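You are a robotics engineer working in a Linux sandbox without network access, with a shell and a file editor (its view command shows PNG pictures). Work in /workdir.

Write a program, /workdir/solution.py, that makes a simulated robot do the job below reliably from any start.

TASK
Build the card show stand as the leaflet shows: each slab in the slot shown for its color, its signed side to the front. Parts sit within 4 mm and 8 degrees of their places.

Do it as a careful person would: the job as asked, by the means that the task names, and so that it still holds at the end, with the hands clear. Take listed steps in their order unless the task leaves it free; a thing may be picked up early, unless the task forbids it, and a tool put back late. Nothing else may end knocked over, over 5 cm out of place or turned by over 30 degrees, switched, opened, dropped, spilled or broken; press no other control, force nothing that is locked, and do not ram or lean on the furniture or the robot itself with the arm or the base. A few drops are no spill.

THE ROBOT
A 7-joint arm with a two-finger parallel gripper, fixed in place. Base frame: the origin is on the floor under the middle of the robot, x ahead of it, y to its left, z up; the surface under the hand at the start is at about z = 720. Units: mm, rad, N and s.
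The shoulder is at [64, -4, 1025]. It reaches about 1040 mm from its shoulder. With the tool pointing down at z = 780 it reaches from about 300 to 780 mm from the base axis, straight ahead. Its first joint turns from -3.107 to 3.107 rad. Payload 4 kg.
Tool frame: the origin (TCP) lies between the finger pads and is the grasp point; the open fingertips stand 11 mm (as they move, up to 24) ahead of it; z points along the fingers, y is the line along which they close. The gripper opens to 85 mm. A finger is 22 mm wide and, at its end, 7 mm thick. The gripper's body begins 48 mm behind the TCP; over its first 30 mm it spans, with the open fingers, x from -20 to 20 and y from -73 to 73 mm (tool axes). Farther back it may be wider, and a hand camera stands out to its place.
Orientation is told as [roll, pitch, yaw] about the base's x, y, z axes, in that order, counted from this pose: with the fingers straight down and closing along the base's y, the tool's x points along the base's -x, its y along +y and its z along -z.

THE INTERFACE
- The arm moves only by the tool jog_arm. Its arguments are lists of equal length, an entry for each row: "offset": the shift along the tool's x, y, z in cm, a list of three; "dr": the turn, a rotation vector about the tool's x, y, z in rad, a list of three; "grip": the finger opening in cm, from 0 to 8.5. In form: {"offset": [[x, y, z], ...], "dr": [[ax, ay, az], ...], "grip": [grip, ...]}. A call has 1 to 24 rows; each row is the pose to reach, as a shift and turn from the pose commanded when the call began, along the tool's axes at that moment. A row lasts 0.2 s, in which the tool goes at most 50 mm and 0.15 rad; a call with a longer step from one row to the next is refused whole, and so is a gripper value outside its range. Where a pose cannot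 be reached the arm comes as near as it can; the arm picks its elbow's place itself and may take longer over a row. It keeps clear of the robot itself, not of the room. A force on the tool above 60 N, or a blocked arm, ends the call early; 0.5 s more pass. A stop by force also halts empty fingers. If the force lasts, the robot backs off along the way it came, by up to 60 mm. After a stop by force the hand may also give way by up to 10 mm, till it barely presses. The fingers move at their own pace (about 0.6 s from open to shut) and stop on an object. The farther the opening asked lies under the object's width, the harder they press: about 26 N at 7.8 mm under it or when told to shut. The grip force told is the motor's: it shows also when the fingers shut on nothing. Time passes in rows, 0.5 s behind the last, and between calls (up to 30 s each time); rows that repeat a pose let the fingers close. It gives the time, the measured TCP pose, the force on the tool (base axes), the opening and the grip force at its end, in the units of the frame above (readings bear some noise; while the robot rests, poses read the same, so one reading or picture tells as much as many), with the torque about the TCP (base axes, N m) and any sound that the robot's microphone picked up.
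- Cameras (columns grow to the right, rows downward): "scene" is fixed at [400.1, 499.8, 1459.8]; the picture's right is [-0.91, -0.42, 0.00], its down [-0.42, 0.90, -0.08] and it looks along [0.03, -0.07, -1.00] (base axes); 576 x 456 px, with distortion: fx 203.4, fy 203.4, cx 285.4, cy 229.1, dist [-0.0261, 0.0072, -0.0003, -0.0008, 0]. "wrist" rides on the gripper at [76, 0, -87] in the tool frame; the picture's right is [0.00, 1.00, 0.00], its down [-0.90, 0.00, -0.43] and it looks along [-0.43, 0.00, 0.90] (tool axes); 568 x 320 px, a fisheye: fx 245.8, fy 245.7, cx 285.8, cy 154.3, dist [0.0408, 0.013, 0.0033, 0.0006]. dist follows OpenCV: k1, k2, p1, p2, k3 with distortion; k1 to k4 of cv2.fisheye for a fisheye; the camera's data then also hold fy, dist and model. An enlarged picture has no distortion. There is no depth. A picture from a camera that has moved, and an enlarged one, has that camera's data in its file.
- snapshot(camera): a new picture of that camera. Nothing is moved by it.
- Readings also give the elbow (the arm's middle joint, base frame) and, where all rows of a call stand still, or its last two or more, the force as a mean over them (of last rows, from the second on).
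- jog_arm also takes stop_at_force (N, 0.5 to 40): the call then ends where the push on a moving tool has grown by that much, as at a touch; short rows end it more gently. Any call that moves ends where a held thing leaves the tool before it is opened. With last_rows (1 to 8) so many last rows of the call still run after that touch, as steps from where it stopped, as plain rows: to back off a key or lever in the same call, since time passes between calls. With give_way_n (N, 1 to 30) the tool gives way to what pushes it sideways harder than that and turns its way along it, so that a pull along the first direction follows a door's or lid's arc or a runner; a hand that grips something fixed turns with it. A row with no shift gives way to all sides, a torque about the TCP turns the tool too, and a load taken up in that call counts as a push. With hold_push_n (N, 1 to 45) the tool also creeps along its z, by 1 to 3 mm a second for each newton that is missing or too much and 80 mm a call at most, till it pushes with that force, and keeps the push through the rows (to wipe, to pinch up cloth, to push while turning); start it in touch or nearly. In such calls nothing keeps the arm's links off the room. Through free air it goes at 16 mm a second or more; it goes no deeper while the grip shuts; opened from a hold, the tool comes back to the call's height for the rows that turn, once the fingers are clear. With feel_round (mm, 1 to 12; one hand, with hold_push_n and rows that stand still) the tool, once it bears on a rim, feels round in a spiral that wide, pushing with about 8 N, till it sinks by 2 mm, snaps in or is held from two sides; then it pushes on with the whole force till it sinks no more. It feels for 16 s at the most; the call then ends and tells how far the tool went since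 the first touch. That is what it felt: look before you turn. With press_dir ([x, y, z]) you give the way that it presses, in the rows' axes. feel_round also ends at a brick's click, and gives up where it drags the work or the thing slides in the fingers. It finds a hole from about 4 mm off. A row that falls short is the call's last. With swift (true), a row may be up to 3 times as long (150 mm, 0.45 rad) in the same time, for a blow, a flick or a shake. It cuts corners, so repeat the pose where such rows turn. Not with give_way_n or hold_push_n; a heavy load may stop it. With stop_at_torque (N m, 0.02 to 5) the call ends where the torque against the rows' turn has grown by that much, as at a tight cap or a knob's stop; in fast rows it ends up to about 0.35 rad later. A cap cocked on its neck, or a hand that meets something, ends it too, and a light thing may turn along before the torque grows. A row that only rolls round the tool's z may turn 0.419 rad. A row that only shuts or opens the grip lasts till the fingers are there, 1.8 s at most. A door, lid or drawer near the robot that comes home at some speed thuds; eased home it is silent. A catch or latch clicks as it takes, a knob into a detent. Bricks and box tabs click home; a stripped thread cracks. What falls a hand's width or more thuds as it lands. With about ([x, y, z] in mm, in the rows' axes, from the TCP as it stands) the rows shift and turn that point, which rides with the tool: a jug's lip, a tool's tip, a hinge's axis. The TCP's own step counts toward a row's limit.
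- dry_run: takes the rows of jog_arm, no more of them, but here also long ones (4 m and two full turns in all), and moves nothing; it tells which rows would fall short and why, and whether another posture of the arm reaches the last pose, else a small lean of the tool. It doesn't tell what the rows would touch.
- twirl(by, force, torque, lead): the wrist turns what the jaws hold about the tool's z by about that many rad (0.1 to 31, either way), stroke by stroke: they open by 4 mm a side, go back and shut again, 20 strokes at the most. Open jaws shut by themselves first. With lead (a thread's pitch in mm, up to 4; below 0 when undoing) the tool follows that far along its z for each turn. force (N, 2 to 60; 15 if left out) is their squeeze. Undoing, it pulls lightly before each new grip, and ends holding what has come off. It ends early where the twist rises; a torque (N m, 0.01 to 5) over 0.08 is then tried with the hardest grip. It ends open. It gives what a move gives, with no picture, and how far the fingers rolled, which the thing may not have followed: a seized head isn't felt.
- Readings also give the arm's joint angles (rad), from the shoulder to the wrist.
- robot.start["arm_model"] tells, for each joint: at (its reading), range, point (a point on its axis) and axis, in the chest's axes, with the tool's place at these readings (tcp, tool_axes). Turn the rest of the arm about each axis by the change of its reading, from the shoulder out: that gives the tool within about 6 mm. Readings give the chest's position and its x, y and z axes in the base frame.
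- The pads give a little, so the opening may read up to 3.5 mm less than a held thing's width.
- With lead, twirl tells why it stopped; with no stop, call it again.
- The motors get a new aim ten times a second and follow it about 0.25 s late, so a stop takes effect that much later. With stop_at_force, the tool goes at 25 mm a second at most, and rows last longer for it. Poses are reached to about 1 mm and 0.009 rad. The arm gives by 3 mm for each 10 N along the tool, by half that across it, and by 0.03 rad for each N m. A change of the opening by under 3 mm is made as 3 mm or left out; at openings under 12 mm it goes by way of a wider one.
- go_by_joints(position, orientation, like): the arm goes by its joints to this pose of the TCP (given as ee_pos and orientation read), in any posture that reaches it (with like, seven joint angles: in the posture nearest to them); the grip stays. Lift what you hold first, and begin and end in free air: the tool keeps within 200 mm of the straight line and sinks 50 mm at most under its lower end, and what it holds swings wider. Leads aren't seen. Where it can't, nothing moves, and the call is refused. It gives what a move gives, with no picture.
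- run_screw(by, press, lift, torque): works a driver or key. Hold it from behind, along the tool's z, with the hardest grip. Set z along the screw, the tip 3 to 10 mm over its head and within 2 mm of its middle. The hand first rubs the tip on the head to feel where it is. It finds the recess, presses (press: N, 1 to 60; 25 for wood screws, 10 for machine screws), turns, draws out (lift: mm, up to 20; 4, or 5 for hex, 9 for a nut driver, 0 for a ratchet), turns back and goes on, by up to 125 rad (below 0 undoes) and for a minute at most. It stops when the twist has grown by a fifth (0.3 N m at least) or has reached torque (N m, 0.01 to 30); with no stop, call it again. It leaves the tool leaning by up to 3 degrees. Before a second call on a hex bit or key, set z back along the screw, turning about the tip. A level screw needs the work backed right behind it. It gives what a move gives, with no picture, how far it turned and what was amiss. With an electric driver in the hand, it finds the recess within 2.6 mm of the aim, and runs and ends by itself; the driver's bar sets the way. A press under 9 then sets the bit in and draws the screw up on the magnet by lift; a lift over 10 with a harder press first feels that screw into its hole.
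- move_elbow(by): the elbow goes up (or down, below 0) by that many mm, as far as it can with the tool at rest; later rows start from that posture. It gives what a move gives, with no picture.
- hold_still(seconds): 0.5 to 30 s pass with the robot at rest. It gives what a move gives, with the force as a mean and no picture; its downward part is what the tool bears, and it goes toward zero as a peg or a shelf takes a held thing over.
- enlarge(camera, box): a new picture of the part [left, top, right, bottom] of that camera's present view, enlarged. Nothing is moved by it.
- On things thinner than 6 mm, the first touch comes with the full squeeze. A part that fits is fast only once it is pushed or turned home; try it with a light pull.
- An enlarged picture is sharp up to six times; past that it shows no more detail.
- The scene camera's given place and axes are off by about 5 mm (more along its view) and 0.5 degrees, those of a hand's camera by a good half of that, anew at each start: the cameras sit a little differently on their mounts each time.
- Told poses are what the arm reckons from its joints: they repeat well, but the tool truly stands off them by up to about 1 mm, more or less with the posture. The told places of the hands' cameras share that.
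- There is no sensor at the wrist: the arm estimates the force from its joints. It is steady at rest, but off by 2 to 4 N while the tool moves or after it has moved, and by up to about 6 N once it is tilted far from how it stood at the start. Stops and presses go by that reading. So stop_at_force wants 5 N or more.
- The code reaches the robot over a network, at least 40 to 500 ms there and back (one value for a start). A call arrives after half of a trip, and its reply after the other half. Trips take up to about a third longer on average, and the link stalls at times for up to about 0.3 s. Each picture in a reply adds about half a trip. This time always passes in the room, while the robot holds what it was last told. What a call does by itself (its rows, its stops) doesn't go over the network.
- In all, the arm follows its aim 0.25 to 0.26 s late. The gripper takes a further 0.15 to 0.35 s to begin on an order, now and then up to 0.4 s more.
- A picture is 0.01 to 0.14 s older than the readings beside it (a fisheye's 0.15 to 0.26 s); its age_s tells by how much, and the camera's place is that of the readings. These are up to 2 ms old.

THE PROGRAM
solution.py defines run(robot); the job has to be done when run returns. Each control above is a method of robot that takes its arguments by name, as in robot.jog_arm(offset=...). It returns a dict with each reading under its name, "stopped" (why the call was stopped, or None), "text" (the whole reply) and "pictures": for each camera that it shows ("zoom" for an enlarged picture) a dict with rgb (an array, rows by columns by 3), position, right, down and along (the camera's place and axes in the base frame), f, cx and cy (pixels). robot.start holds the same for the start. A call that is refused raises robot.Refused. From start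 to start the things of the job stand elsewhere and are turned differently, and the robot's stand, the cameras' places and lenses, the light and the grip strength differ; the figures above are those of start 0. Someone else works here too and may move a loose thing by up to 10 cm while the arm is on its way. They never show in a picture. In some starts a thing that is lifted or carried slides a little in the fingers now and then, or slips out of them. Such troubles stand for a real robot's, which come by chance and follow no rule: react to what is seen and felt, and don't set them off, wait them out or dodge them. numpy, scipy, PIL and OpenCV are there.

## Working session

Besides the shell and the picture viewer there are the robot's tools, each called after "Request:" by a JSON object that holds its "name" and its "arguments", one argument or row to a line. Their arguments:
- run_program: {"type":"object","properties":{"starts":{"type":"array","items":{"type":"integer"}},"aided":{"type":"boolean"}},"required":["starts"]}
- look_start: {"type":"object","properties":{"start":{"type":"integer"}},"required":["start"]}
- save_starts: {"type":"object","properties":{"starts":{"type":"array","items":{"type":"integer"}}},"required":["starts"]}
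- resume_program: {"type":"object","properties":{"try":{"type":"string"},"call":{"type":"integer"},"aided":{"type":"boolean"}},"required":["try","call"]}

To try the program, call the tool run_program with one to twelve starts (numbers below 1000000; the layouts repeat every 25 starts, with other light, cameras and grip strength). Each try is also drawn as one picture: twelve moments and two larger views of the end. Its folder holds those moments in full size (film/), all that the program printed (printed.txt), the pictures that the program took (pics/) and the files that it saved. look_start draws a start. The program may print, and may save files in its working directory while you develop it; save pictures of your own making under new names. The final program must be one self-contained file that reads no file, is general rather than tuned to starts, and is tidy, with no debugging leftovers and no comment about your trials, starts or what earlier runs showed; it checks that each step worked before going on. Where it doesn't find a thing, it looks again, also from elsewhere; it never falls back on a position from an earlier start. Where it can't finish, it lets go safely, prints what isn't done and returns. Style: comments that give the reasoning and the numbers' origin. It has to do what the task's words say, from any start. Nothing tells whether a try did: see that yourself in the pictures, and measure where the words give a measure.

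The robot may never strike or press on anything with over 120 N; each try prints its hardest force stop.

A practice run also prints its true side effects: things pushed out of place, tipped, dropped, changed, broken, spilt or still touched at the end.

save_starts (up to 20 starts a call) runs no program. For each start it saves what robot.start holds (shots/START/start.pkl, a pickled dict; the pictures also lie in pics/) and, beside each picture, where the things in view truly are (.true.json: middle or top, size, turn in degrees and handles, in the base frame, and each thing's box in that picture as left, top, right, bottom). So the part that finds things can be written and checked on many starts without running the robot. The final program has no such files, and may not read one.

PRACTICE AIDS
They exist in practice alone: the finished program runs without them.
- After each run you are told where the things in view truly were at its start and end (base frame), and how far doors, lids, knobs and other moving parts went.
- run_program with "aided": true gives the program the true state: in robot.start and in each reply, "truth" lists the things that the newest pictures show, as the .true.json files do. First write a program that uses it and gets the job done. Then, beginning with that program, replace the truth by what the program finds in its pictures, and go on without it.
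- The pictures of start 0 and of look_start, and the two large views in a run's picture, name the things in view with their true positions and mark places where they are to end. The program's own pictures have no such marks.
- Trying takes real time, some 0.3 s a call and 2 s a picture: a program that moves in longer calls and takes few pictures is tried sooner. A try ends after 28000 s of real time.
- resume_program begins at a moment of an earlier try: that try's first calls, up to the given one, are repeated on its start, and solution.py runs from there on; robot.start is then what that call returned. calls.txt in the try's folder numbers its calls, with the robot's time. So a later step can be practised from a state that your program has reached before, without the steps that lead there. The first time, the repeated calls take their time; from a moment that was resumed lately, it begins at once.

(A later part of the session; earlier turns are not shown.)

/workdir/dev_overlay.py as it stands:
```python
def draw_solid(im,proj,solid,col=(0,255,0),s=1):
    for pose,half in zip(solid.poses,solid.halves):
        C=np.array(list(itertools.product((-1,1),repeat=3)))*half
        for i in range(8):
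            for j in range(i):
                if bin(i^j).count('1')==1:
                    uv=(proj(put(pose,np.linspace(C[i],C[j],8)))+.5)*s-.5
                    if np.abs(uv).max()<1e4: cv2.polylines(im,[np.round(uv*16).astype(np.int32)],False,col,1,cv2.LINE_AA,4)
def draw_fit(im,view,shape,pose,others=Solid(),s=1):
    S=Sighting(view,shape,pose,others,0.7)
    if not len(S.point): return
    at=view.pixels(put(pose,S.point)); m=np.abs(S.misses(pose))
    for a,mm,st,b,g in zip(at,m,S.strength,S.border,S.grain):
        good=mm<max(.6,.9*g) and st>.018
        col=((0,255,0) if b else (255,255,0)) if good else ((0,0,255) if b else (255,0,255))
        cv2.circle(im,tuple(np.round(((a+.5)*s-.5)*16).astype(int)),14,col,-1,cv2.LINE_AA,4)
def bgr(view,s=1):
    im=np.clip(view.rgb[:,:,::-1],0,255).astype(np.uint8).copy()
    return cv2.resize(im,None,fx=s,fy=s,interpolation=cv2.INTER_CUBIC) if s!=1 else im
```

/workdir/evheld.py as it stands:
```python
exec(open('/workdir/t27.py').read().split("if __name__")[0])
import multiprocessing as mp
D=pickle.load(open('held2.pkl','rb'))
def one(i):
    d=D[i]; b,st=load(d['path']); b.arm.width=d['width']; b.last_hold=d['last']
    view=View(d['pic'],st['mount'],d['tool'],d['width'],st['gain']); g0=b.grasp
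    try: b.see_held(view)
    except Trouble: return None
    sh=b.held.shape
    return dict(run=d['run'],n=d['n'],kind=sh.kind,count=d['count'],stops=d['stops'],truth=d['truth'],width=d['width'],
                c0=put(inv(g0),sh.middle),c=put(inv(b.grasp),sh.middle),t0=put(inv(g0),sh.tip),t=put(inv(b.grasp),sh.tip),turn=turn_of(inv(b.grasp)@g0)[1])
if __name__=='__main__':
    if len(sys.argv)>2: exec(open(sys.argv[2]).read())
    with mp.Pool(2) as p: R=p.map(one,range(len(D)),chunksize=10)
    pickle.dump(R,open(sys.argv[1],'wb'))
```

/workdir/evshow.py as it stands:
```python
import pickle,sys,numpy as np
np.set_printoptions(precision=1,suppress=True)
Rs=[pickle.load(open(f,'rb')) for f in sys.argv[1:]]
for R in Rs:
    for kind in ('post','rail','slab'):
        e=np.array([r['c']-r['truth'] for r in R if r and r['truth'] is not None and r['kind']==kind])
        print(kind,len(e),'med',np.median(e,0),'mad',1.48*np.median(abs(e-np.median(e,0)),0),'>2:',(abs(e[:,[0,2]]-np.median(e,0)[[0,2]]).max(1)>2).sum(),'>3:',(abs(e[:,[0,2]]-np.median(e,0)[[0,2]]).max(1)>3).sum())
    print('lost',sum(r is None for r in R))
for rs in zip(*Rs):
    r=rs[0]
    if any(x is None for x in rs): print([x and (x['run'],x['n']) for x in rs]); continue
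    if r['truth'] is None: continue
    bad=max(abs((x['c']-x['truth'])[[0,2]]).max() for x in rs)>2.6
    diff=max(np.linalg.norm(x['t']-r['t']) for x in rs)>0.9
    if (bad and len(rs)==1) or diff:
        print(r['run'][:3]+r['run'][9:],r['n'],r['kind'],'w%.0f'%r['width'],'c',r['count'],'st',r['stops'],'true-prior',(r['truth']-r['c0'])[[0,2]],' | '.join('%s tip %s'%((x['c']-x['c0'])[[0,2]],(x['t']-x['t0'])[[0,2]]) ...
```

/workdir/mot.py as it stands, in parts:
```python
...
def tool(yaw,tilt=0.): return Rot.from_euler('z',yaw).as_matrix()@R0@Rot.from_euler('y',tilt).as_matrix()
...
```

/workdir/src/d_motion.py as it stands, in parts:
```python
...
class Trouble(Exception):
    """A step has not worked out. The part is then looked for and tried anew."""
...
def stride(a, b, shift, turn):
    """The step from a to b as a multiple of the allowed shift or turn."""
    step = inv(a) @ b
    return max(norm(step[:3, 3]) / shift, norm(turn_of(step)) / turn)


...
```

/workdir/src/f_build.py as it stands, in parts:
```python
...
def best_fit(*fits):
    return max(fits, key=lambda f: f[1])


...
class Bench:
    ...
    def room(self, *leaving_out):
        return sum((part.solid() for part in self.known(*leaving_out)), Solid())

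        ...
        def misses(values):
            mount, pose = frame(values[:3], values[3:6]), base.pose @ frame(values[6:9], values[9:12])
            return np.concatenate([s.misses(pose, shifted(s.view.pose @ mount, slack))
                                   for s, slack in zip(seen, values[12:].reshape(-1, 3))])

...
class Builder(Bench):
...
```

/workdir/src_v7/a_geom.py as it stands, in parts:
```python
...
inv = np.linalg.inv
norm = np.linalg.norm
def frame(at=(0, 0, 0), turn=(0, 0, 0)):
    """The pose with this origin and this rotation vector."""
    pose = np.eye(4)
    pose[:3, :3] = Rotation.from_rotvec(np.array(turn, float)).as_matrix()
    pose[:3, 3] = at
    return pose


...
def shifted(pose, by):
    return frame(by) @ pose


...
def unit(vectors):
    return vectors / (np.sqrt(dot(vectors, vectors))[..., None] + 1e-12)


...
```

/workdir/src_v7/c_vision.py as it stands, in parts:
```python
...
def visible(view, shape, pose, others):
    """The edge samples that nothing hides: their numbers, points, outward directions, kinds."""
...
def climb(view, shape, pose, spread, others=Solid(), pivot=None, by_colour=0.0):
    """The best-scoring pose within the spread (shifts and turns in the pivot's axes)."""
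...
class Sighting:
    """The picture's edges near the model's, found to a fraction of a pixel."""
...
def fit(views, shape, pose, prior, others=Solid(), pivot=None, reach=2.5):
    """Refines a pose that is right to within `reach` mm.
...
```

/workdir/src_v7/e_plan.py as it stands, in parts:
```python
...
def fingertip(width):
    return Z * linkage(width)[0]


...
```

```bash
cd /workdir && cat > v1.py <<'EOF'
import os
TH=float(os.environ.get('TH',0.95)); SW=float(os.environ.get('SW',0.015)); EW=float(os.environ.get('EW',0)); PEN=float(os.environ.get('PEN',0.04))
def see_held(self, view):
        shape, others, pose = self.held.shape, self.room(), view.tool @ inv(self.grasp)
        pivot = self.grasp @ frame(fingertip(self.arm.width) - Z * 8)
        now, then = (unit(-tool[2, :3] * (X + Z)) for tool in (view.tool, self.last_hold))
        downs = unit(np.linspace(now, then, 1 + round(norm(now - then) / 0.15)))
        self.last_hold, tries = view.tool, []
        def ends(found):
            s=Sighting(view,shape,found,others,1.0)
            chosen=visible(view,shape,found,others)[0]
            cross=(np.abs(shape.tangent[chosen]@self.grasp[:3,1])>0.9)&~s.faint
            near=(np.abs(s.misses(found))<np.maximum(0.5,0.9*s.grain))&(s.strength>0.018)
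            w=cross*s.share*np.where(s.border,1,0.5)
            return (w@near+0.75)/(w.sum()+0.75)
        for slide, down in [(0, now), *itertools.product(np.arange(1.5, 30, 1.5), downs)]:
            prior = [*np.hypot([0.12, 0.3, 0.12], down * (1.5 if slide else 0.3)), 0.001, SW if slide else 0.001, 0.002]
            found, mark = fit([view], shape, shifted(pose, view.tool[:3, :3] @ down * slide),
                              prior, others, pivot, 1.2)
            e=ends(found) if EW else 1
            tries.append((found, mark - EW*(1-e) - PEN * (slide > 0) - 0.002 * slide - 0.06 * norm(down - now),mark))
            if slide == 0 and tries[0][1] > TH:
                break
        found, _, mark = best_fit(*tries)
        if mark < 0.7:
            loose = [2, 0.3, 2, 0.01, 0.03, 0.002]
            searches = ((pose, [30, 0, 30, 0, 0.3, 0]), (found, [3, 0, 5, 0.06, 0.08, 0]),
                        (pose, [2, 0, 2, 0, 0.8, 0]))
            near = [climb(view, shape, start, spread, others, pivot)[0] for start, spread in searches]
            free, better = best_fit(*(fit([view], shape, guess, loose, others, pivot) for guess in near))
            if better > mark + 0.1:
                found, mark = free, better - 0.1
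        if mark < 0.55:
            raise Trouble(f"the {self.held.name} is not in the hand as it was")
        self.grasp = inv(found) @ view.tool
        return stride(pose, found, 2.0, 0.02) > 1
Builder.see_held=see_held
EOF
export OMP_NUM_THREADS=1 OPENBLAS_NUM_THREADS=1; SW=0.001 python3 evheld.py R1.pkl v1.py; python3 evheld.py R2.pkl v1.py; python3 evshow.py R0.pkl R1.pkl R2.pkl
```

```text
post 454 med [-0.  -0.  -0.2] mad [0.6 0.6 0.7] >2: 11 >3: 3
rail 195 med [ 0.1 -0.1 -0. ] mad [0.5 0.5 0.6] >2: 2 >3: 2
slab 685 med [ 0.   0.  -0.2] mad [0.5 0.5 0.6] >2: 19 >3: 6
lost 0
post 454 med [-0.  -0.  -0.2] mad [0.6 0.6 0.8] >2: 14 >3: 4
rail 195 med [ 0.1 -0.1 -0. ] mad [0.5 0.5 0.6] >2: 2 >3: 2
slab 685 med [ 0.   0.  -0.1] mad [0.5 0.5 0.6] >2: 10 >3: 2
lost 0
post 454 med [-0.  -0.  -0.2] mad [0.6 0.6 0.8] >2: 11 >3: 3
rail 195 med [ 0.1 -0.1 -0. ] mad [0.5 0.5 0.6] >2: 2 >3: 2
slab 685 med [-0.   0.  -0.1] mad [0.5 0.5 0.5] >2: 10 >3: 1
lost 0
026100 357 slab w6 c 1 st 0 true-prior [-0.1  3.1] [0.2 0.8] tip [0.2 0.8] | [0.  2.7] tip [0.  2.7] | [0.  2.7] tip [-0.   2.7]
026101 371 slab w6 c 0 st 0 true-prior [0.5 3. ] [0.  3.3] tip [0.  3.3] | [0.  3.3] tip [0.  3.3] | [-0.5  3.6] tip [-1.1  3.6]
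026102 407 slab w6 c 0 st 0 true-prior [ 0.  23.4] [ 0.2 24.6] tip [ 0.2 24.6] | [ 0.2 24.6] tip [ 0.2 24.6] | [-0.1 24.8] tip [-0.8 24.8]
026102 410 slab w6 c 1 st 0 true-prior [-0.3 -1.6] [ 0.1 -0.1] tip [ 0.1 -0.1] | [ 0.1 -0.1] tip [ 0.1 -0.1] | [-0.4  0.2] tip [-1.   0.2]
026103 372 slab w6 c 0 st 0 true-prior [-1.1  7.7] [-0.2  6.9] tip [-0.1  6.9] | [-0.2  6.9] tip [-0.1  6.9] | [-0.6  7.2] tip [-1.2  7.2]
026103 409 slab w6 c 0 st 0 true-prior [0.1 5.1] [0.1 4.1] tip [0.1 4.1] | [0.1 4.1] tip [0.1 4.1] | [-0.5  4.3] tip [-1.4  4.3]
026106 172 post w20 c 3 st 1 true-prior [ 0.6 -0.2] [ 0.  -0.1] tip [ 0.  -0.1] | [ 0.  -0.1] tip [ 0.  -0.1] | [0.2 1.2] tip [-0.9  1.4]
026107 214 post w20 c 0 st 0 true-prior [0.6 0.4] [0.1 0.8] tip [0.1 0.8] | [0.1 0.8] tip [0.1 0.8] | [0.3 2.2] tip [-1.   2.4]
026107 354 slab w6 c 2 st 0 true-prior [0.1 3.5] [0.  4.5] tip [0.  4.5] | [0.  4.5] tip [0.  4.5] | [-0.8  4.9] tip [-1.8  4.9]
026108 104 post w20 c 0 st 0 true-prior [ 0.7 10.6] [ 1.  10.5] tip [ 1.  10.5] | [ 1.  10.5] tip [ 1.  10.5] | [ 0.6 10.3] tip [-0.2 10.4]
026108 279 slab w6 c 0 st 0 true-prior [-1.3 18.6] [-0.1 17.9] tip [-0.1 17.9] | [-0.1 17.9] tip [-0.1 17.9] | [ 0.4 17.7] tip [ 1.1 17.7]
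026108 318 slab w6 c 0 st 0 true-prior [0.4 3.1] [0.1 3.4] tip [0.1 3.4] | [0.1 3.4] tip [0.1 3.4] | [-0.7  3.7] tip [-1.6  3.7]
026108 390 slab w6 c 0 st 0 true-prior [0.4 5.4] [0.1 5.3] tip [0.  5.3] | [0.1 5.3] tip [0.  5.3] | [-0.3  5.5] tip [-0.9  5.5]
026111 343 slab w6 c 2 st 0 true-prior [-0.5  3.2] [0.2 0.4] tip [0.2 0.4] | [0.  2.8] tip [0.  2.8] | [-0.   2.8] tip [-0.1  2.8]
027125 435 slab w6 c 0 st 0 true-prior [0.2 3.4] [0.3 0.5] tip [0.3 0.5] | [0.  2.6] tip [0.1 2.6] | [0.1 2.6] tip [0.1 2.6]
027125 438 slab w6 c 1 st 0 true-prior [-0.4  2.6] [0.1 0.5] tip [0.1 0.5] | [-0.1  1.9] tip [-0.1  1.9] | [-0.1  1.9] tip [-0.2  1.9]
027126 286 post w20 c 0 st 0 true-prior [-0.   0.2] [-0.  -0.2] tip [-0.  -0.2] | [-0.  -0.2] tip [-0.  -0.2] | [0.2 1.1] tip [-1.   1.4]
027127 325 post w20 c 2 st 1 true-prior [-0.2 -0.2] [0.  0.1] tip [0.  0.1] | [-0.6  2.2] tip [-0.6  2.2] | [0.2 1.5] tip [-0.9  1.7]
027128 611 slab w6 c 1 st 0 true-prior [-0.6  4.2] [0.  0.2] tip [0.  0.2] | [0.1 3.4] tip [0.1 3.4] | [-0.4  3.2] tip [-1.2  3.2]
027128 967 slab w80 c 0 st 0 true-prior [-4.3  3.9] [-4.2  3.9] tip [-4.3  3.9] | [-4.2  3.9] tip [-4.3  3.9] | [-4.6  3.4] tip [-5.1  2.6]
027129 329 post w20 c 0 st 0 true-prior [-0.2 -0.1] [0.  0.3] tip [0.  0.3] | [0.  0.3] tip [0.  0.3] | [0.3 1.5] tip [-0.7  1.7]
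027130 551 slab w6 c 0 st 0 true-prior [-0.8  4.4] [-0.   3.8] tip [-0.   3.8] | [-0.   3.8] tip [-0.   3.8] | [-0.5  4. ] tip [-1.2  4. ]
027130 557 slab w6 c 2 st 0 true-prior [-1.   4.4] [0.1 0.7] tip [0.1 0.7] | [-0.   3.5] tip [-0.   3.5] | [0.  3.4] tip [0.3 3.4]
027131 231 post w20 c 1 st 0 true-prior [0.3 1.5] [-0.   2.3] tip [-0.   2.3] | [-0.   2.3] tip [-0.   2.3] | [0.2 1.7] tip [0.2 0.5]
027131 234 post w20 c 2 st 0 true-prior [ 0.5 -1.1] [-0.   0.1] tip [-0.   0.1] | [-0.   0.1] tip [-0.   0.1] | [ 0.3 -0.3] tip [ 0.3 -1.6]
027133 492 slab w6 c 0 st 0 true-prior [0.2 2.2] [0. 3.] tip [0. 3.] | [0. 3.] tip [0. 3.] | [-0.4  3.1] tip [-0.9  3.1]
027133 685 slab w80 c 1 st 0 true-prior [-4.9  3.5] [-4.9  4.1] tip [-4.9  4.1] | [-4.9  4.1] tip [-4.9  4.1] | [-5.2  3.9] tip [-5.7  3.1]
027133 719 slab w6 c 0 st 0 true-prior [ 0.1 10.2] [-0.2 11. ] tip [-0.2 11. ] | [-0.2 11. ] tip [-0.2 11. ] | [-0.7 11.2] tip [-1.5 11.2]
027134 62 post w20 c 0 st 0 true-prior [-0.5 -0.5] [ 0.  -0.3] tip [ 0.1 -0.3] | [ 0.  -0.3] tip [ 0.1 -0.3] | [ 0.3 -0.2] tip [ 1.1 -0.2]
027136 550 slab w6 c 0 st 0 true-prior [-1.   6.9] [-0.   5.7] tip [-0.   5.7] | [-0.   5.7] tip [-0.   5.7] | [-0.4  5.9] tip [-1.   5.9]
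033150 502 slab w6 c 0 st 0 true-prior [0.3 3.2] [0.1 3. ] tip [0.1 3. ] | [0.1 3. ] tip [0.1 3. ] | [-0.5  3.3] tip [-1.5  3.3]
033151 382 post w20 c 0 st 0 true-prior [-0.6  0.2] [ 0.7 -0.5] tip [ 0.7 -0.5] | [ 0.7 -0.5] tip [ 0.7 -0.5] | [-0.1  0.2] tip [-0.1  0.4]
033151 722 slab w80 c 1 st 1 true-prior [ 0.  -0.1] [-0.2  0.1] tip [-0.2  0. ] | [-0.2  0.1] tip [-0.2  0. ] | [-0.1  2.7] tip [-0.1  5.1]
033155 198 post w20 c 0 st 0 true-prior [-0.2 -0.4] [-0.1  0.1] tip [-0.1  0.1] | [-0.2  1.6] tip [-0.2  1.6] | [-0.   1.3] tip [0.2 1.2]
033156 616 slab w80 c 0 st 0 true-prior [ 0. -0.] [-6.3 -6. ] tip [ -6.7 -11.2] | [ 0.8 25.1] tip [ 0.8 25.1] | [ 0.1 -0.3] tip [ 0.1 -1.4]
033156 752 slab w6 c 0 st 0 true-prior [-0.3  8. ] [-0.1  7.9] tip [-0.1  7.9] | [-0.1  7.9] tip [-0.1  7.9] | [-0.5  8.1] tip [-1.1  8.1]
033157 415 post w20 c 0 st 0 true-prior [ 1.7 -1.4] [-0.5  1.8] tip [-0.5  1.8] | [-0.5  1.8] tip [-0.5  1.8] | [0.4 0.2] tip [0.8 0.6]
033157 899 slab w6 c 0 st 0 true-prior [-1.8  5.9] [0.1 5. ] tip [0.1 5. ] | [0.1 5. ] tip [0.1 5. ] | [-0.9  5.6] tip [-2.5  5.6]
033157 1222 slab w80 c 0 st 0 true-prior [-1.1  1.4] [0.1 0.5] tip [0.1 0.5] | [0.1 0.5] tip [0.1 0.5] | [0.3 1.3] tip [-1.2  3.2]
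033157 1225 slab w80 c 1 st 0 true-prior [2.5 2.4] [2.8 2.2] tip [2.7 2.2] | [2.8 2.2] tip [2.7 2.2] | [2.9 2.4] tip [2.2 3.3]
033158 196 post w20 c 0 st 0 true-prior [-0.3  1. ] [-0.1 -0.3] tip [-0.1 -0.3] | [-0.1 -0.3] tip [-0.1 -0.3] | [-0.   1.1] tip [-1.5  1.3]
033158 850 slab w6 c 0 st 0 true-prior [0.6 6.2] [0.1 6.7] tip [0.1 6.7] | [0.1 6.7] tip [0.1 6.7] | [-0.3  6.9] tip [-1.1  6.9]
035175 444 slab w6 c 0 st 0 true-prior [-0.4  2.2] [0.2 0.5] tip [0.2 0.5] | [0.  2.6] tip [0.  2.6] | [0.  2.6] tip [0.1 2.6]
035175 447 slab w6 c 1 st 0 true-prior [-0.2  1.3] [0.1 0.3] tip [0.1 0.3] | [-0.1  1.9] tip [-0.1  1.9] | [-0.6  2.1] tip [-1.3  2.1]
035175 542 slab w6 c 0 st 0 true-prior [-0.1  3.4] [0.  0.1] tip [0.  0.1] | [-0.   4.3] tip [-0.   4.3] | [-0.1  4.3] tip [-0.1  4.3]
035175 545 slab w6 c 1 st 1 true-prior [-0.2  3.5] [0.1 0.3] tip [0.2 0.3] | [-0.1  4.1] tip [-0.1  4.1] | [-0.2  4.1] tip [-0.4  4.1]
035177 182 post w20 c 1 st 0 true-prior [-0.9  0.8] [-0.  -0.1] tip [-0.  -0.1] | [-0.6  2. ] tip [-0.7  2. ] | [0.1 1.4] tip [-1.   1.6]
035178 635 slab w80 c 0 st 0 true-prior [ 2.8 -0.7] [-0.  -0.2] tip [-0.  -0.2] | [-0.  -0.2] tip [-0.  -0.2] | [0.8 0. ] tip [0.9 1.5]
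035178 1034 slab w6 c 0 st 0 true-prior [-1.3  3. ] [0.2 0.5] tip [0.2 0.5] | [-0.2  2.9] tip [-0.2  2.9] | [-0.1  2.9] tip [0.1 2.9]
035178 1037 slab w6 c 1 st 1 true-prior [-1.7  3. ] [0.  0.2] tip [0.  0.2] | [-0.1  2.1] tip [-0.1  2.1] | [1.  1.5] tip [2.8 1.5]
035181 174 post w20 c 1 st 0 true-prior [ 8.6 30.8] [10.5 29.1] tip [28.3 29.7] | [ 3.8 22.5] tip [ 3.8 22.5] | [ 1.2 25.6] tip [ 1.1 25.6]
035184 604 slab w6 c 0 st 0 true-prior [-0.9  6.6] [0.  4.7] tip [0.  4.7] | [0.  4.7] tip [0.  4.7] | [-0.5  5. ] tip [-1.5  4.9]
035184 607 slab w6 c 1 st 0 true-prior [-0.8  2.6] [-0. -0.] tip [-0. -0.] | [-0. -0.] tip [-0. -0.] | [-0.7  0.3] tip [-1.7  0.3]
035185 619 slab w6 c 0 st 0 true-prior [-2.2  2.5] [-0.6  1.7] tip [-0.6  1.7] | [-0.6  1.7] tip [-0.6  1.7] | [-0.4  2.3] tip [-0.1  2.6]
```

```bash
cd /workdir; ls; cat build.py; cat mk.sh; wc -l src/*.py
```

```text
R0.pkl
R1.pkl
R2.pkl
Z0.pkl
bench.sh
build.py
cal0.npy
cal0.py
cal1.py
cam.py
dev_drop.py
dev_extra.py
dev_log.py
dev_overlay.py
dev_resume.py
dev_trace.py
dev_x.py
drops.pkl
drops.py
e1.py
ed.py
evheld.py
evshow.py
h0.py
h1.py
h2.py
held.pkl
held2.pkl
hunt_dev.py
hunts.pkl
lib.py
m.png
meas.py
mk.sh
mkheld.py
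mkres.py
montage.py
mot.py
o1.txt
o2.txt
old_hunt.py
pics
prof
runs
shots
solution.py
src
src_v1
src_v2
src_v3
src_v4
src_v5
src_v6
src_v7
start0
t1.py
t10.py
t11.py
t12.py
t13.py
t14.py
t15.py
t16.py
t17.py
t18.py
t19.py
t2.py
t20.py
t21.py
t22.py
t23.py
t24.py
t25.py
t26.py
t27.py
t28.py
t29.py
t3.py
t30.py
t31.py
t32.py
t33.py
t34.py
t35.py
t36.py
t37.py
t38.py
t39.py
t4.py
t40.py
t41.py
t42.py
t43.py
t44.py
t45.py
t46.py
t47.py
t48.py
t49.py
t5.py
t50.py
t51.py
t52.py
t53.py
t54.py
t55.py
t56.py
t57.py
t6.py
t7.py
t8.py
t9.py
truthsum.py
v1.py
x1.py
import sys,glob
parts=sorted(glob.glob('/workdir/src/*.py'))
s=''.join(open(p).read() for p in parts)
for extra in sys.argv[1:]: s+='\n\n'+open(extra).read()
open('/workdir/solution.py','w').write(s)
compile(s,'solution.py','exec'); print(len(s.splitlines()),'lines')
python3 build.py dev_overlay.py dev_log.py dev_trace.py "$@"
   224 src/a_geom.py
   217 src/b_parts.py
   597 src/c_vision.py
   319 src/d_motion.py
   357 src/e_plan.py
   783 src/f_build.py
  2497 total
```

```bash
cd /workdir; cat src/f_build.py | head -420
```

```text
# ----------------------------------------------------------------------------
# Keeping track of where everything is
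# ----------------------------------------------------------------------------
WIDE = (126, 0, 445, 319)         # the largest square of the hand camera's picture


def camera_at(eye, yaw, tilt):
    """The tool's pose that brings the camera there."""
    tool = tool_at((0, 0, 0), yaw, tilt)
    return shifted(tool, eye - put(tool, CAMERA_AT))


def facing(point, distance, yaw, tilt):
    """The tool's pose that has a point in the middle of the picture's free upper part."""
    sight = tool_at((0, 0, 0), yaw, tilt)[:3, :3] @ unit(np.array([-0.17, 0, 1]))
    return camera_at(point - sight * distance, yaw, tilt)


def best_fit(*fits):
    return max(fits, key=lambda f: f[1])


def leanings(shape, pose):
    """Where a part that stands in a slot may be: a slab may lean by 0.1 rad either way."""
    if shape.kind != "slab" or not upright(pose):
        return [pose]
    return [frame(pose[:3, 3], Z * heading(pose[:3, 0])) @ frame(turn=X * a)
            for a in np.linspace(-0.1, 0.1, 9)]


class Bench:
    """The arm and the things round it, with all the looking that they take."""

    def __init__(self, robot):
        self.arm = Arm(robot)
        self.base, self.parts = kit()
        self.rack, self.foam = Part("rack", rack_shape()), Part("foam", foam_shape())
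        self.held, self.grasp = None, None
        self.last_hold = None     # the tool's pose when the grasp was last measured
        self.calibrated = False

    def known(self, *leaving_out):
        """All things whose place is known, but for the one in the hand."""
        return [part for part in [self.base, self.rack, self.foam] + self.parts
                if part.pose is not None and part is not self.held and part not in leaving_out]

    def room(self, *leaving_out):
        return sum((part.solid() for part in self.known(*leaving_out)), Solid())

    def load(self):
        """The held part in the tool's axes."""
        return self.held.shape.solid.at(inv(self.grasp)) if self.held else Solid()

    def tip(self):
        """The point that leads the way, in the tool's axes."""
        return put(inv(self.grasp), self.held.shape.tip) if self.held else fingertip(self.arm.opening)

    def hiding(self, view, *leaving_out):
        return self.room(*leaving_out) + self.load().at(view.tool)

    def stand(self):
        """The wooden parts that are built so far, and their shape as a whole."""
        built, home = [p for p in [self.base] + self.parts if p.built], inv(self.base.pose)
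        members = [p for p in built if p.shape.kind != "slab"]
        slabs = sum((p.solid() for p in built if p not in members), Solid())
        return members, assembly([(p.shape, home @ p.pose) for p in members], slabs.at(home))

    def move_stand(self, pose):
        move = pose @ inv(self.base.pose)
        for part in [self.base] + [p for p in self.parts if p.built]:
            part.pose = move @ part.pose

    def cross_to(self, goal):
        """Goes up and across to over a pose. Returns the way down to it."""
        arm, tip = self.arm, self.tip()
        moving = hand(arm.width if self.held else arm.opening) + self.load()
        ways = route(arm.aim, goal, moving, tip, self.room(), arm.joints)
        if not arm.can_go(*ways):
            arm.untwist(tip)
            ways = route(arm.aim, goal, moving, tip, self.room(), arm.joints)
            if not arm.can_go(*ways):
                raise Trouble("a pose is out of reach")
        arm.go(*ways[:2])
        arm.raise_elbow()
        return ways[2]

    def travel(self, goal):
        self.arm.go(self.cross_to(within_reach(goal, self.tip(), 1)))

    # --- looking round -------------------------------------------------------
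    def sweep(self, bearings, side):
        """Pictures of the table within reach, from above everything on it (leaflet: 985)."""
        if abs(bearings[-1] - np.degrees(heading(self.arm.pose[:3, 3]))) < np.ptp(bearings) / 2:
            bearings = bearings[::-1]
        views = []
        for bearing in np.radians(bearings):
            eye = np.array([620 * np.cos(bearing), 620 * np.sin(bearing), 1185])
            self.travel(camera_at(eye, bearing + np.pi + side * np.pi / 2, 0.2))
            views.append(self.arm.look(box=WIDE))
        if self.arm.gain is None:
            self.arm.gain = np.median([view.balance() for view in views], axis=0)
        for view in views:
            view.gain = self.arm.gain
        return views

    def viewpoints(self, points, count, room, normal=None):
        """Tool poses that see these points from different sides, each as freely as can be.

        With a normal, the points are on a plate, either face of which is to be seen.
        """
        middle, options = points.mean(0), []
        for yaw, tilt, far in itertools.product(np.arange(16) * np.pi / 8,
                                                (-0.5, -0.15, 0.17, 0.5, 0.85, 1.1), (300, 400)):
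            tool = facing(middle, far, yaw, tilt)
            sight = unit(middle - put(tool, CAMERA_AT))
            squareness = 1 if normal is None else abs(sight @ normal)
            if squareness > 0.4 and strain(tool) < np.inf and hand(FULL_OPEN).at(tool).gap(room) >= 30:
                hidden = room.hides(put(tool, CAMERA_AT), points).mean()
                options.append((strain(tool) + 1.5 * hidden + far / 500 - min(squareness, 0.65), sight, tool))
        chosen = []
        while options and len(chosen) < count:
            chosen.append(min(options, key=lambda o: o[0] - min(
                [0.7] + [norm(o[1] - other[1]) for other in chosen])))
            options = [o for o in options if norm(o[1] - chosen[-1][1]) > 0.25]
        return [tool for _, _, tool in chosen]

    def look_from(self, tool, points):
        self.arm.opening = FULL_OPEN
        self.travel(tool)
        return self.arm.look((points[:, None] + 30 * np.array([X, Y, -X, -Y])).reshape(-1, 3))

    def views_round(self, points, count, room):
        tools = sorted(self.viewpoints(points, count, room), key=lambda tool: posture(tool)[2])
        return [self.look_from(tool, points) for tool in tools]

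    def find_stand(self, views):
        """Finds the base, with what is built on it. Returns whether it was found."""
        if self.base.pose is None:
            found = find(views, self.base.shape, Solid())
            self.base.pose = found[0] if found else None
            return bool(found)
        members, stand = self.stand()
        others = self.room(*members)
        pose = fit(views, stand, self.base.pose, resting(3, 0.02, 0.2), others, reach=4)[0]
        good, total = borne_out(views, stand, pose, others)
        found = [pose] if good > 0.6 * total else find(views, stand, Solid(), 1, pose[:3, 3])
        if found:
            self.move_stand(found[0])
        return bool(found)

    def calibrate(self):
        """Finds how the hand camera really sits, from the base's edges seen from six sides.

        Its told pose is out by some 3 mm and 0.3 degrees on each axis, far more than the joints' play.
        """
        base, views, poses = self.base, [], []
        first = np.sign(posture(self.arm.pose)[2])
        for turn, tilt in ((2.2, 0.2), (1.1, 0.2), (0, -0.25), (0, 0.55), (-1.1, 0.0), (-2.2, 0.2)):
            middle = base.pose[:3, 3]
            self.travel(facing(middle, 340, heading(middle) + np.pi + first * turn, tilt))
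            view = self.arm.look(base.solid().dots())
            pose = climb(view, base.shape, base.pose, [22, 22, 8, 0, 0, 0.06])[0]
            pose, mark = fit([view], base.shape, pose, [4, 4, 4, 0.01, 0.01, 0.02])
            if mark < 0.7:
                raise Trouble("the base is not where it was")
            views.append(view)
            poses.append(pose)
        seen = [Sighting(view, base.shape, pose, Solid(), 1.0) for view, pose in zip(views, poses)]

        def misses(values):
            mount, pose = frame(values[:3], values[3:6]), base.pose @ frame(values[6:9], values[9:12])
            return np.concatenate([s.misses(pose, shifted(s.view.pose @ mount, slack))
                                   for s, slack in zip(seen, values[12:].reshape(-1, 3))])

        # Unknowns: the mount, the base's pose, and the arm's own error at each view.
        prior = np.r_[[4] * 3, [0.01] * 3, 6, 6, 1.5, 0.002, 0.002, 0.03, [0.25] * 3 * len(views)]
        values = np.zeros(len(prior))
        for tolerance in (30, 3, 0.7):
            values = solve(misses, seen, prior, values, tolerance)
        if np.abs(values[12:]).max() > 1.5 or np.median(np.abs(misses(values))) > 0.3:
            raise Trouble("the views of the base do not agree")
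        self.arm.mount = self.arm.mount @ frame(values[:3], values[3:6])
        base.pose = base.pose @ frame(values[6:9], values[9:12])
        self.calibrated = True

    def forget(self, part):
        part.pose, part.built = None, False

    def check_parts(self, views):
        """Forgets the places of those things that the pictures do not show there."""
        for part in self.known(self.base)[::-1]:
            if not any(other.built and part in other.needs for other in self.parts):
                # A knock may leave the posts leaning in their holes, with all that they bear.
                sways = (0, 0.03, -0.03, 0.06, -0.06) if part.built else [0]
                if not any(self.still_there(part, views, sway) for sway in sways):
                    self.forget(part)

    def still_there(self, part, views, sway):
        shape, others = part.shape, self.room(part)
        pose = turned(part.pose, self.base.pose[:3, 0] * sway, [*part.pose[:2, 3], BASE_TOP])
        prior = resting(0.5 if part.built else 1.5, 0.01, 0.2)
        pose = best_fit(*(fit(views, shape, guess, prior, others)
                          for guess in (leanings(shape, pose) if part.built else [pose])))[0]
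        good, total = borne_out(views, shape, pose, others, False)
        if shape.kind == "slab" and total > 25 and good > 0.45 * total and not sway:
            part.pose = pose
        return total <= 25 or good > 0.45 * total

    def find_standing(self, views):
        """Looks for missing parts that stand as in the kit, and for the blocks that bear them."""
        lost = [part for part in self.parts if part.pose is None]
        stand = sum((part.solid() for part in self.known() if part.built), Solid())
        for shape in dict.fromkeys(part.shape for part in lost):
            alike = [part for part in lost if part.shape is shape]
            # What would reach into the stand does not stand at the kit's height.
            found = [pose for pose in find(views, shape, self.room(), len(alike))
                     if shape.solid.at(pose).gap(stand) > -2]
            # The nearer one first: it would be in the way of the other.
            for part, pose in zip(alike, sorted(found, key=lambda pose: norm(pose[:2, 3]))):
                part.pose, part.side_known = pose, shape.kind != "slab"
        for tray in (self.rack, self.foam):
            if tray.pose is None:
                self.find_tray(tray, views)

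    def find_tray(self, tray, views):
        shape, room = tray.shape, self.room()
        feet = np.reshape([part.pose[:3, 3] for part in self.parts if part in self.known() and not part.built
                           and (part.shape.kind == "slab") == (tray is self.rack)], (-1, 3))

        def holes_match(pose):
            """The foam's holes are on one side. They show, or else parts stand in them."""
            filled = Solid(shape.holes).at(pose).distance(feet) < 0
            return borne_out(views, shape, pose, room)[0] + 10 * filled.sum()

        for pose in find(views, shape, room, 1, np.median(feet, axis=0) if len(feet) else None):
            tray.pose = max((pose @ spin for spin in spins(2)), key=holes_match)

    def find_fallen(self, part, views, around):
        """Looks for a part that may lie in any way: first in these views, then from close by."""
        shape, room, wrong = part.shape, self.room(), Solid()
        alike = sum((p.solid() for p in self.known() if p.shape.colour == shape.colour), Solid())
        holes = sum((Solid(p.shape.holes).at(p.pose) for p in self.known()), Solid())

        def found_near(pose):
            # Until the close views tell otherwise, the hand keeps clear of that place.
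            part.pose, part.side_known = pose, shape.kind != "slab"
            close = self.views_round(part.solid().dots()[::8], 4, room)
            pose, mark = hunt(close, shape, room, alike, holes, put(pose, shape.core), 160, [pose])
            part.pose = pose if mark > 0.5 else None
            self.read_label(part, close)
            return mark > 0.5

        # A slab may have dropped into its own slot, with its cap above what a sweep takes in.
        if (shape.kind == "slab" and all(p.built for p in part.needs)
                and norm((part.seat.pose()[:3, 3] - around)[:2]) < 100 and found_near(part.seat.pose())):
            return
        for _ in range(2):
            pose, mark = hunt(views, shape, room + wrong, alike, holes, around, 450)
            if mark < 0.2 or found_near(pose):
                return
            wrong += Solid([(frame(put(pose, shape.core)), (50, 50, 25))])

    def read_label(self, part, views):
        """Names a slab's pose so that its signed side is -y, if the views tell."""
        if part.pose is not None and not part.side_known:
            votes = sum(signed_side(view, part.shape, part.pose, self.room(part)) for view in views)
            part.side_known = votes != 0
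            if votes < 0:
                part.pose = part.pose @ frame(turn=Z * np.pi)

    def look_for_label(self, part):
        """Looks at a slab's faces, to learn which is signed; the other slabs are read on the way."""
        def cap(slab):
            return put(slab.pose, slab.shape.core + np.outer([-26, 0, 26], X) - Z * 5)

        if part.pose is None or part.side_known:
            return
        for tool in self.viewpoints(cap(part), 3, self.room(part), part.pose[:3, 1]):
            unread = [slab for slab in self.known() if not slab.side_known
                      and norm(slab.pose[:3, 3] - part.pose[:3, 3]) < 200]
            view = self.look_from(tool, np.vstack([cap(slab) for slab in unread]))
            for slab in unread:
                self.read_label(slab, [view])
            if part.side_known:
                return

    def note_built(self, part):
        """Counts a part as built if it sits in its joint, the right way round."""
        if part.pose is not None and part.side_known and all(p.built for p in part.needs):
            for turn in part.seat.turns:
                off = part.offset(part.pose @ turn)
                if norm(off[:3, 3]) < 3 and norm(turn_of(off)) < 0.14:
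                    part.pose, part.built = part.pose @ turn, True

    def survey(self, around):
        """Finds the stand and all parts; where one is missing, looks again from elsewhere.

        around: where a missing part is most likely to be.
        """
        views, stand_found = [], False
        self.arm.opening = FULL_OPEN
        for bearings, side in ((np.arange(0, 76, 15), 1), (np.arange(-22, 100, 15), -1)):
            views += self.sweep(bearings, side)
            if not stand_found:
                stand_found = self.find_stand(views)
                if not stand_found:
                    continue
                if not self.calibrated:
                    self.calibrate()
                for view in views:
                    view.pose = view.tool @ self.arm.mount
                self.check_parts(views)
            self.find_standing(views)
            for part in self.parts:
                if part.pose is None and (around is not None or side < 0):
                    self.find_fallen(part, views, self.base.pose[:3, 3] if around is None else around)
            if all(part.pose is not None for part in self.parts):
                break
        if not stand_found:
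            raise Trouble("the base is not to be seen")
        for part in self.parts:
            self.look_for_label(part)
            self.note_built(part)

    # --- looking closely -----------------------------------------------------
    def see_loose(self, part):
        """Measures a part that is about to be picked up. Returns whether it had shifted."""
        shape, before = part.shape, part.pose
        view, others, prior = self.arm.look(part.solid().dots()), self.room(part), resting(2.5, 0.05, 0.3)
        if np.sum(~shape.faint[visible(view, shape, before, others)[0]]) < 20:
            return False          # the palm hides a lying slab's cap: the last measure has to do
        pose, mark = fit([view], shape, before, prior, others, reach=3.0)
        if mark < 0.92:
            near = [climb(view, shape, before, resting(12, 0.2, 0), others)[0]]
            pose, mark = best_fit((pose, mark), *(fit([view], shape, guess, prior, others)
                                                  for guess in near + leanings(shape, before)))
        if mark < 0.6:
            self.forget(part)
            raise Trouble(f"the {part.name} is not where it was")
        part.pose = pose
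        return stride(before, pose, 5.0, 0.07) > 1

    def see_stand(self, view):
        """Measures the stand anew: the arm's reckoning changes a little with its posture."""
        members, stand = self.stand()
        others, pose = self.hiding(view, *members), self.base.pose
        if len(visible(view, stand, pose, others)[0]) < 20:
            return
        pose, mark = fit([view], stand, pose, resting(1.5, 0.008, 0.4), others)
        if mark < 0.7:
            near = climb(view, stand, self.base.pose, resting(15, 0.1, 0), others)[0]
            pose, mark = best_fit((pose, mark), fit([view], stand, near, resting(2, 0.02), others))
        if mark < 0.55:
            raise Trouble("the stand is not where it was")
        self.move_stand(pose)

    def see_held(self, view):
        """Measures how the part sits in the fingers. Returns whether it has slid.

        Seen end-on, its pitch is hard to tell. But its weight can only draw it downward
        between the pads, so the ways that were down since the last look are searched first.
        """
        shape, others, pose = self.held.shape, self.room(), view.tool @ inv(self.grasp)
        pivot = self.grasp @ frame(fingertip(self.arm.width) - Z * 8)
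        now, then = (unit(-tool[2, :3] * (X + Z)) for tool in (view.tool, self.last_hold))
        downs = unit(np.linspace(now, then, 1 + round(norm(now - then) / 0.15)))
        self.last_hold, tries = view.tool, []
        for slide, down in [(0, now), *itertools.product(np.arange(1.5, 30, 1.5), downs)]:
            prior = [*np.hypot([0.12, 0.3, 0.12], down * (1.5 if slide else 0.3)), 0.001, 0.001, 0.002]
            found, mark = fit([view], shape, shifted(pose, view.tool[:3, :3] @ down * slide),
                              prior, others, pivot, 1.2)
            tries.append((found, mark - 0.04 * (slide > 0) - 0.002 * slide - 0.06 * norm(down - now)))
            if slide == 0 and mark > 0.88:
                break
        found, mark = best_fit(*tries)
        if mark < 0.7:
            # It may have swivelled, or be held by so little that it leans between the pads.
            loose = [2, 0.3, 2, 0.01, 0.03, 0.002]
            searches = ((pose, [30, 0, 30, 0, 0.3, 0]), (found, [3, 0, 5, 0.06, 0.08, 0]),
                        (pose, [2, 0, 2, 0, 0.8, 0]))
            near = [climb(view, shape, start, spread, others, pivot)[0] for start, spread in searches]
            free, better = best_fit(*(fit([view], shape, guess, loose, others, pivot) for guess in near))
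            if better > mark + 0.1:
                found, mark = free, better - 0.1
        if mark < 0.55:
            raise Trouble(f"the {self.held.name} is not in the hand as it was")
        self.grasp = inv(found) @ view.tool
        return stride(pose, found, 2.0, 0.02) > 1

    def see_joint(self, seat, *more_points):
        """One picture of the held part and its seat, so that the camera's errors cancel.

        Returns whether either had shifted.
        """
        before, carrier = seat.pose(), seat.carrier
        around = put(before, self.held.shape.tip + Z * seat.depth) + 55 * np.array([X, Y, -X, -Y])
        view = self.arm.look(np.vstack([put(self.arm.pose, self.load().dots()), around, *more_points]))
        slid = self.see_held(view)
        if carrier.built:
            self.see_stand(view)
        if carrier is not self.base and seat.depth:
            prior = resting(0.4, 0.003, 0.3) if carrier.built else resting(1.5, 0.01, 0.3)
            carrier.pose = fit([view], carrier.shape, carrier.pose, prior, self.hiding(view, carrier),
                               reach=1.5 if carrier.built else 2.5)[0]
        return slid or stride(before, seat.pose(), 3.0, 0.02) > 1

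    def see_built(self, part, views):
        """Measures a part in the stand. Returns its pose, and the mark that the views give it."""
        shape, target, others = part.shape, part.seat.pose(), self.room(part)
        pivot, lean = frame(shape.tip), 0.02 if shape.kind == "post" else 0.1
        seated = [0.7, 0.5, 0.5, 0.015, 0.005, 0.01]      # about the play of a joint
        pose, mark = best_fit(*(fit(views, shape, guess, seated, others, pivot, 2.0)
                                for guess in leanings(shape, target)))
        if mark < 0.75:
            # It may have stuck on its way down.
            near = [climb(view, shape, shifted(target, Z * 8), [2, 2, 12, 1.5 * lean, 0.06, 0.02],
                          others, pivot)[0] for view in views]
            high, better = best_fit(*(fit(views, shape, guess, [0.7, 0.7, 4, lean, 0.02, 0.01], others, pivot)
```

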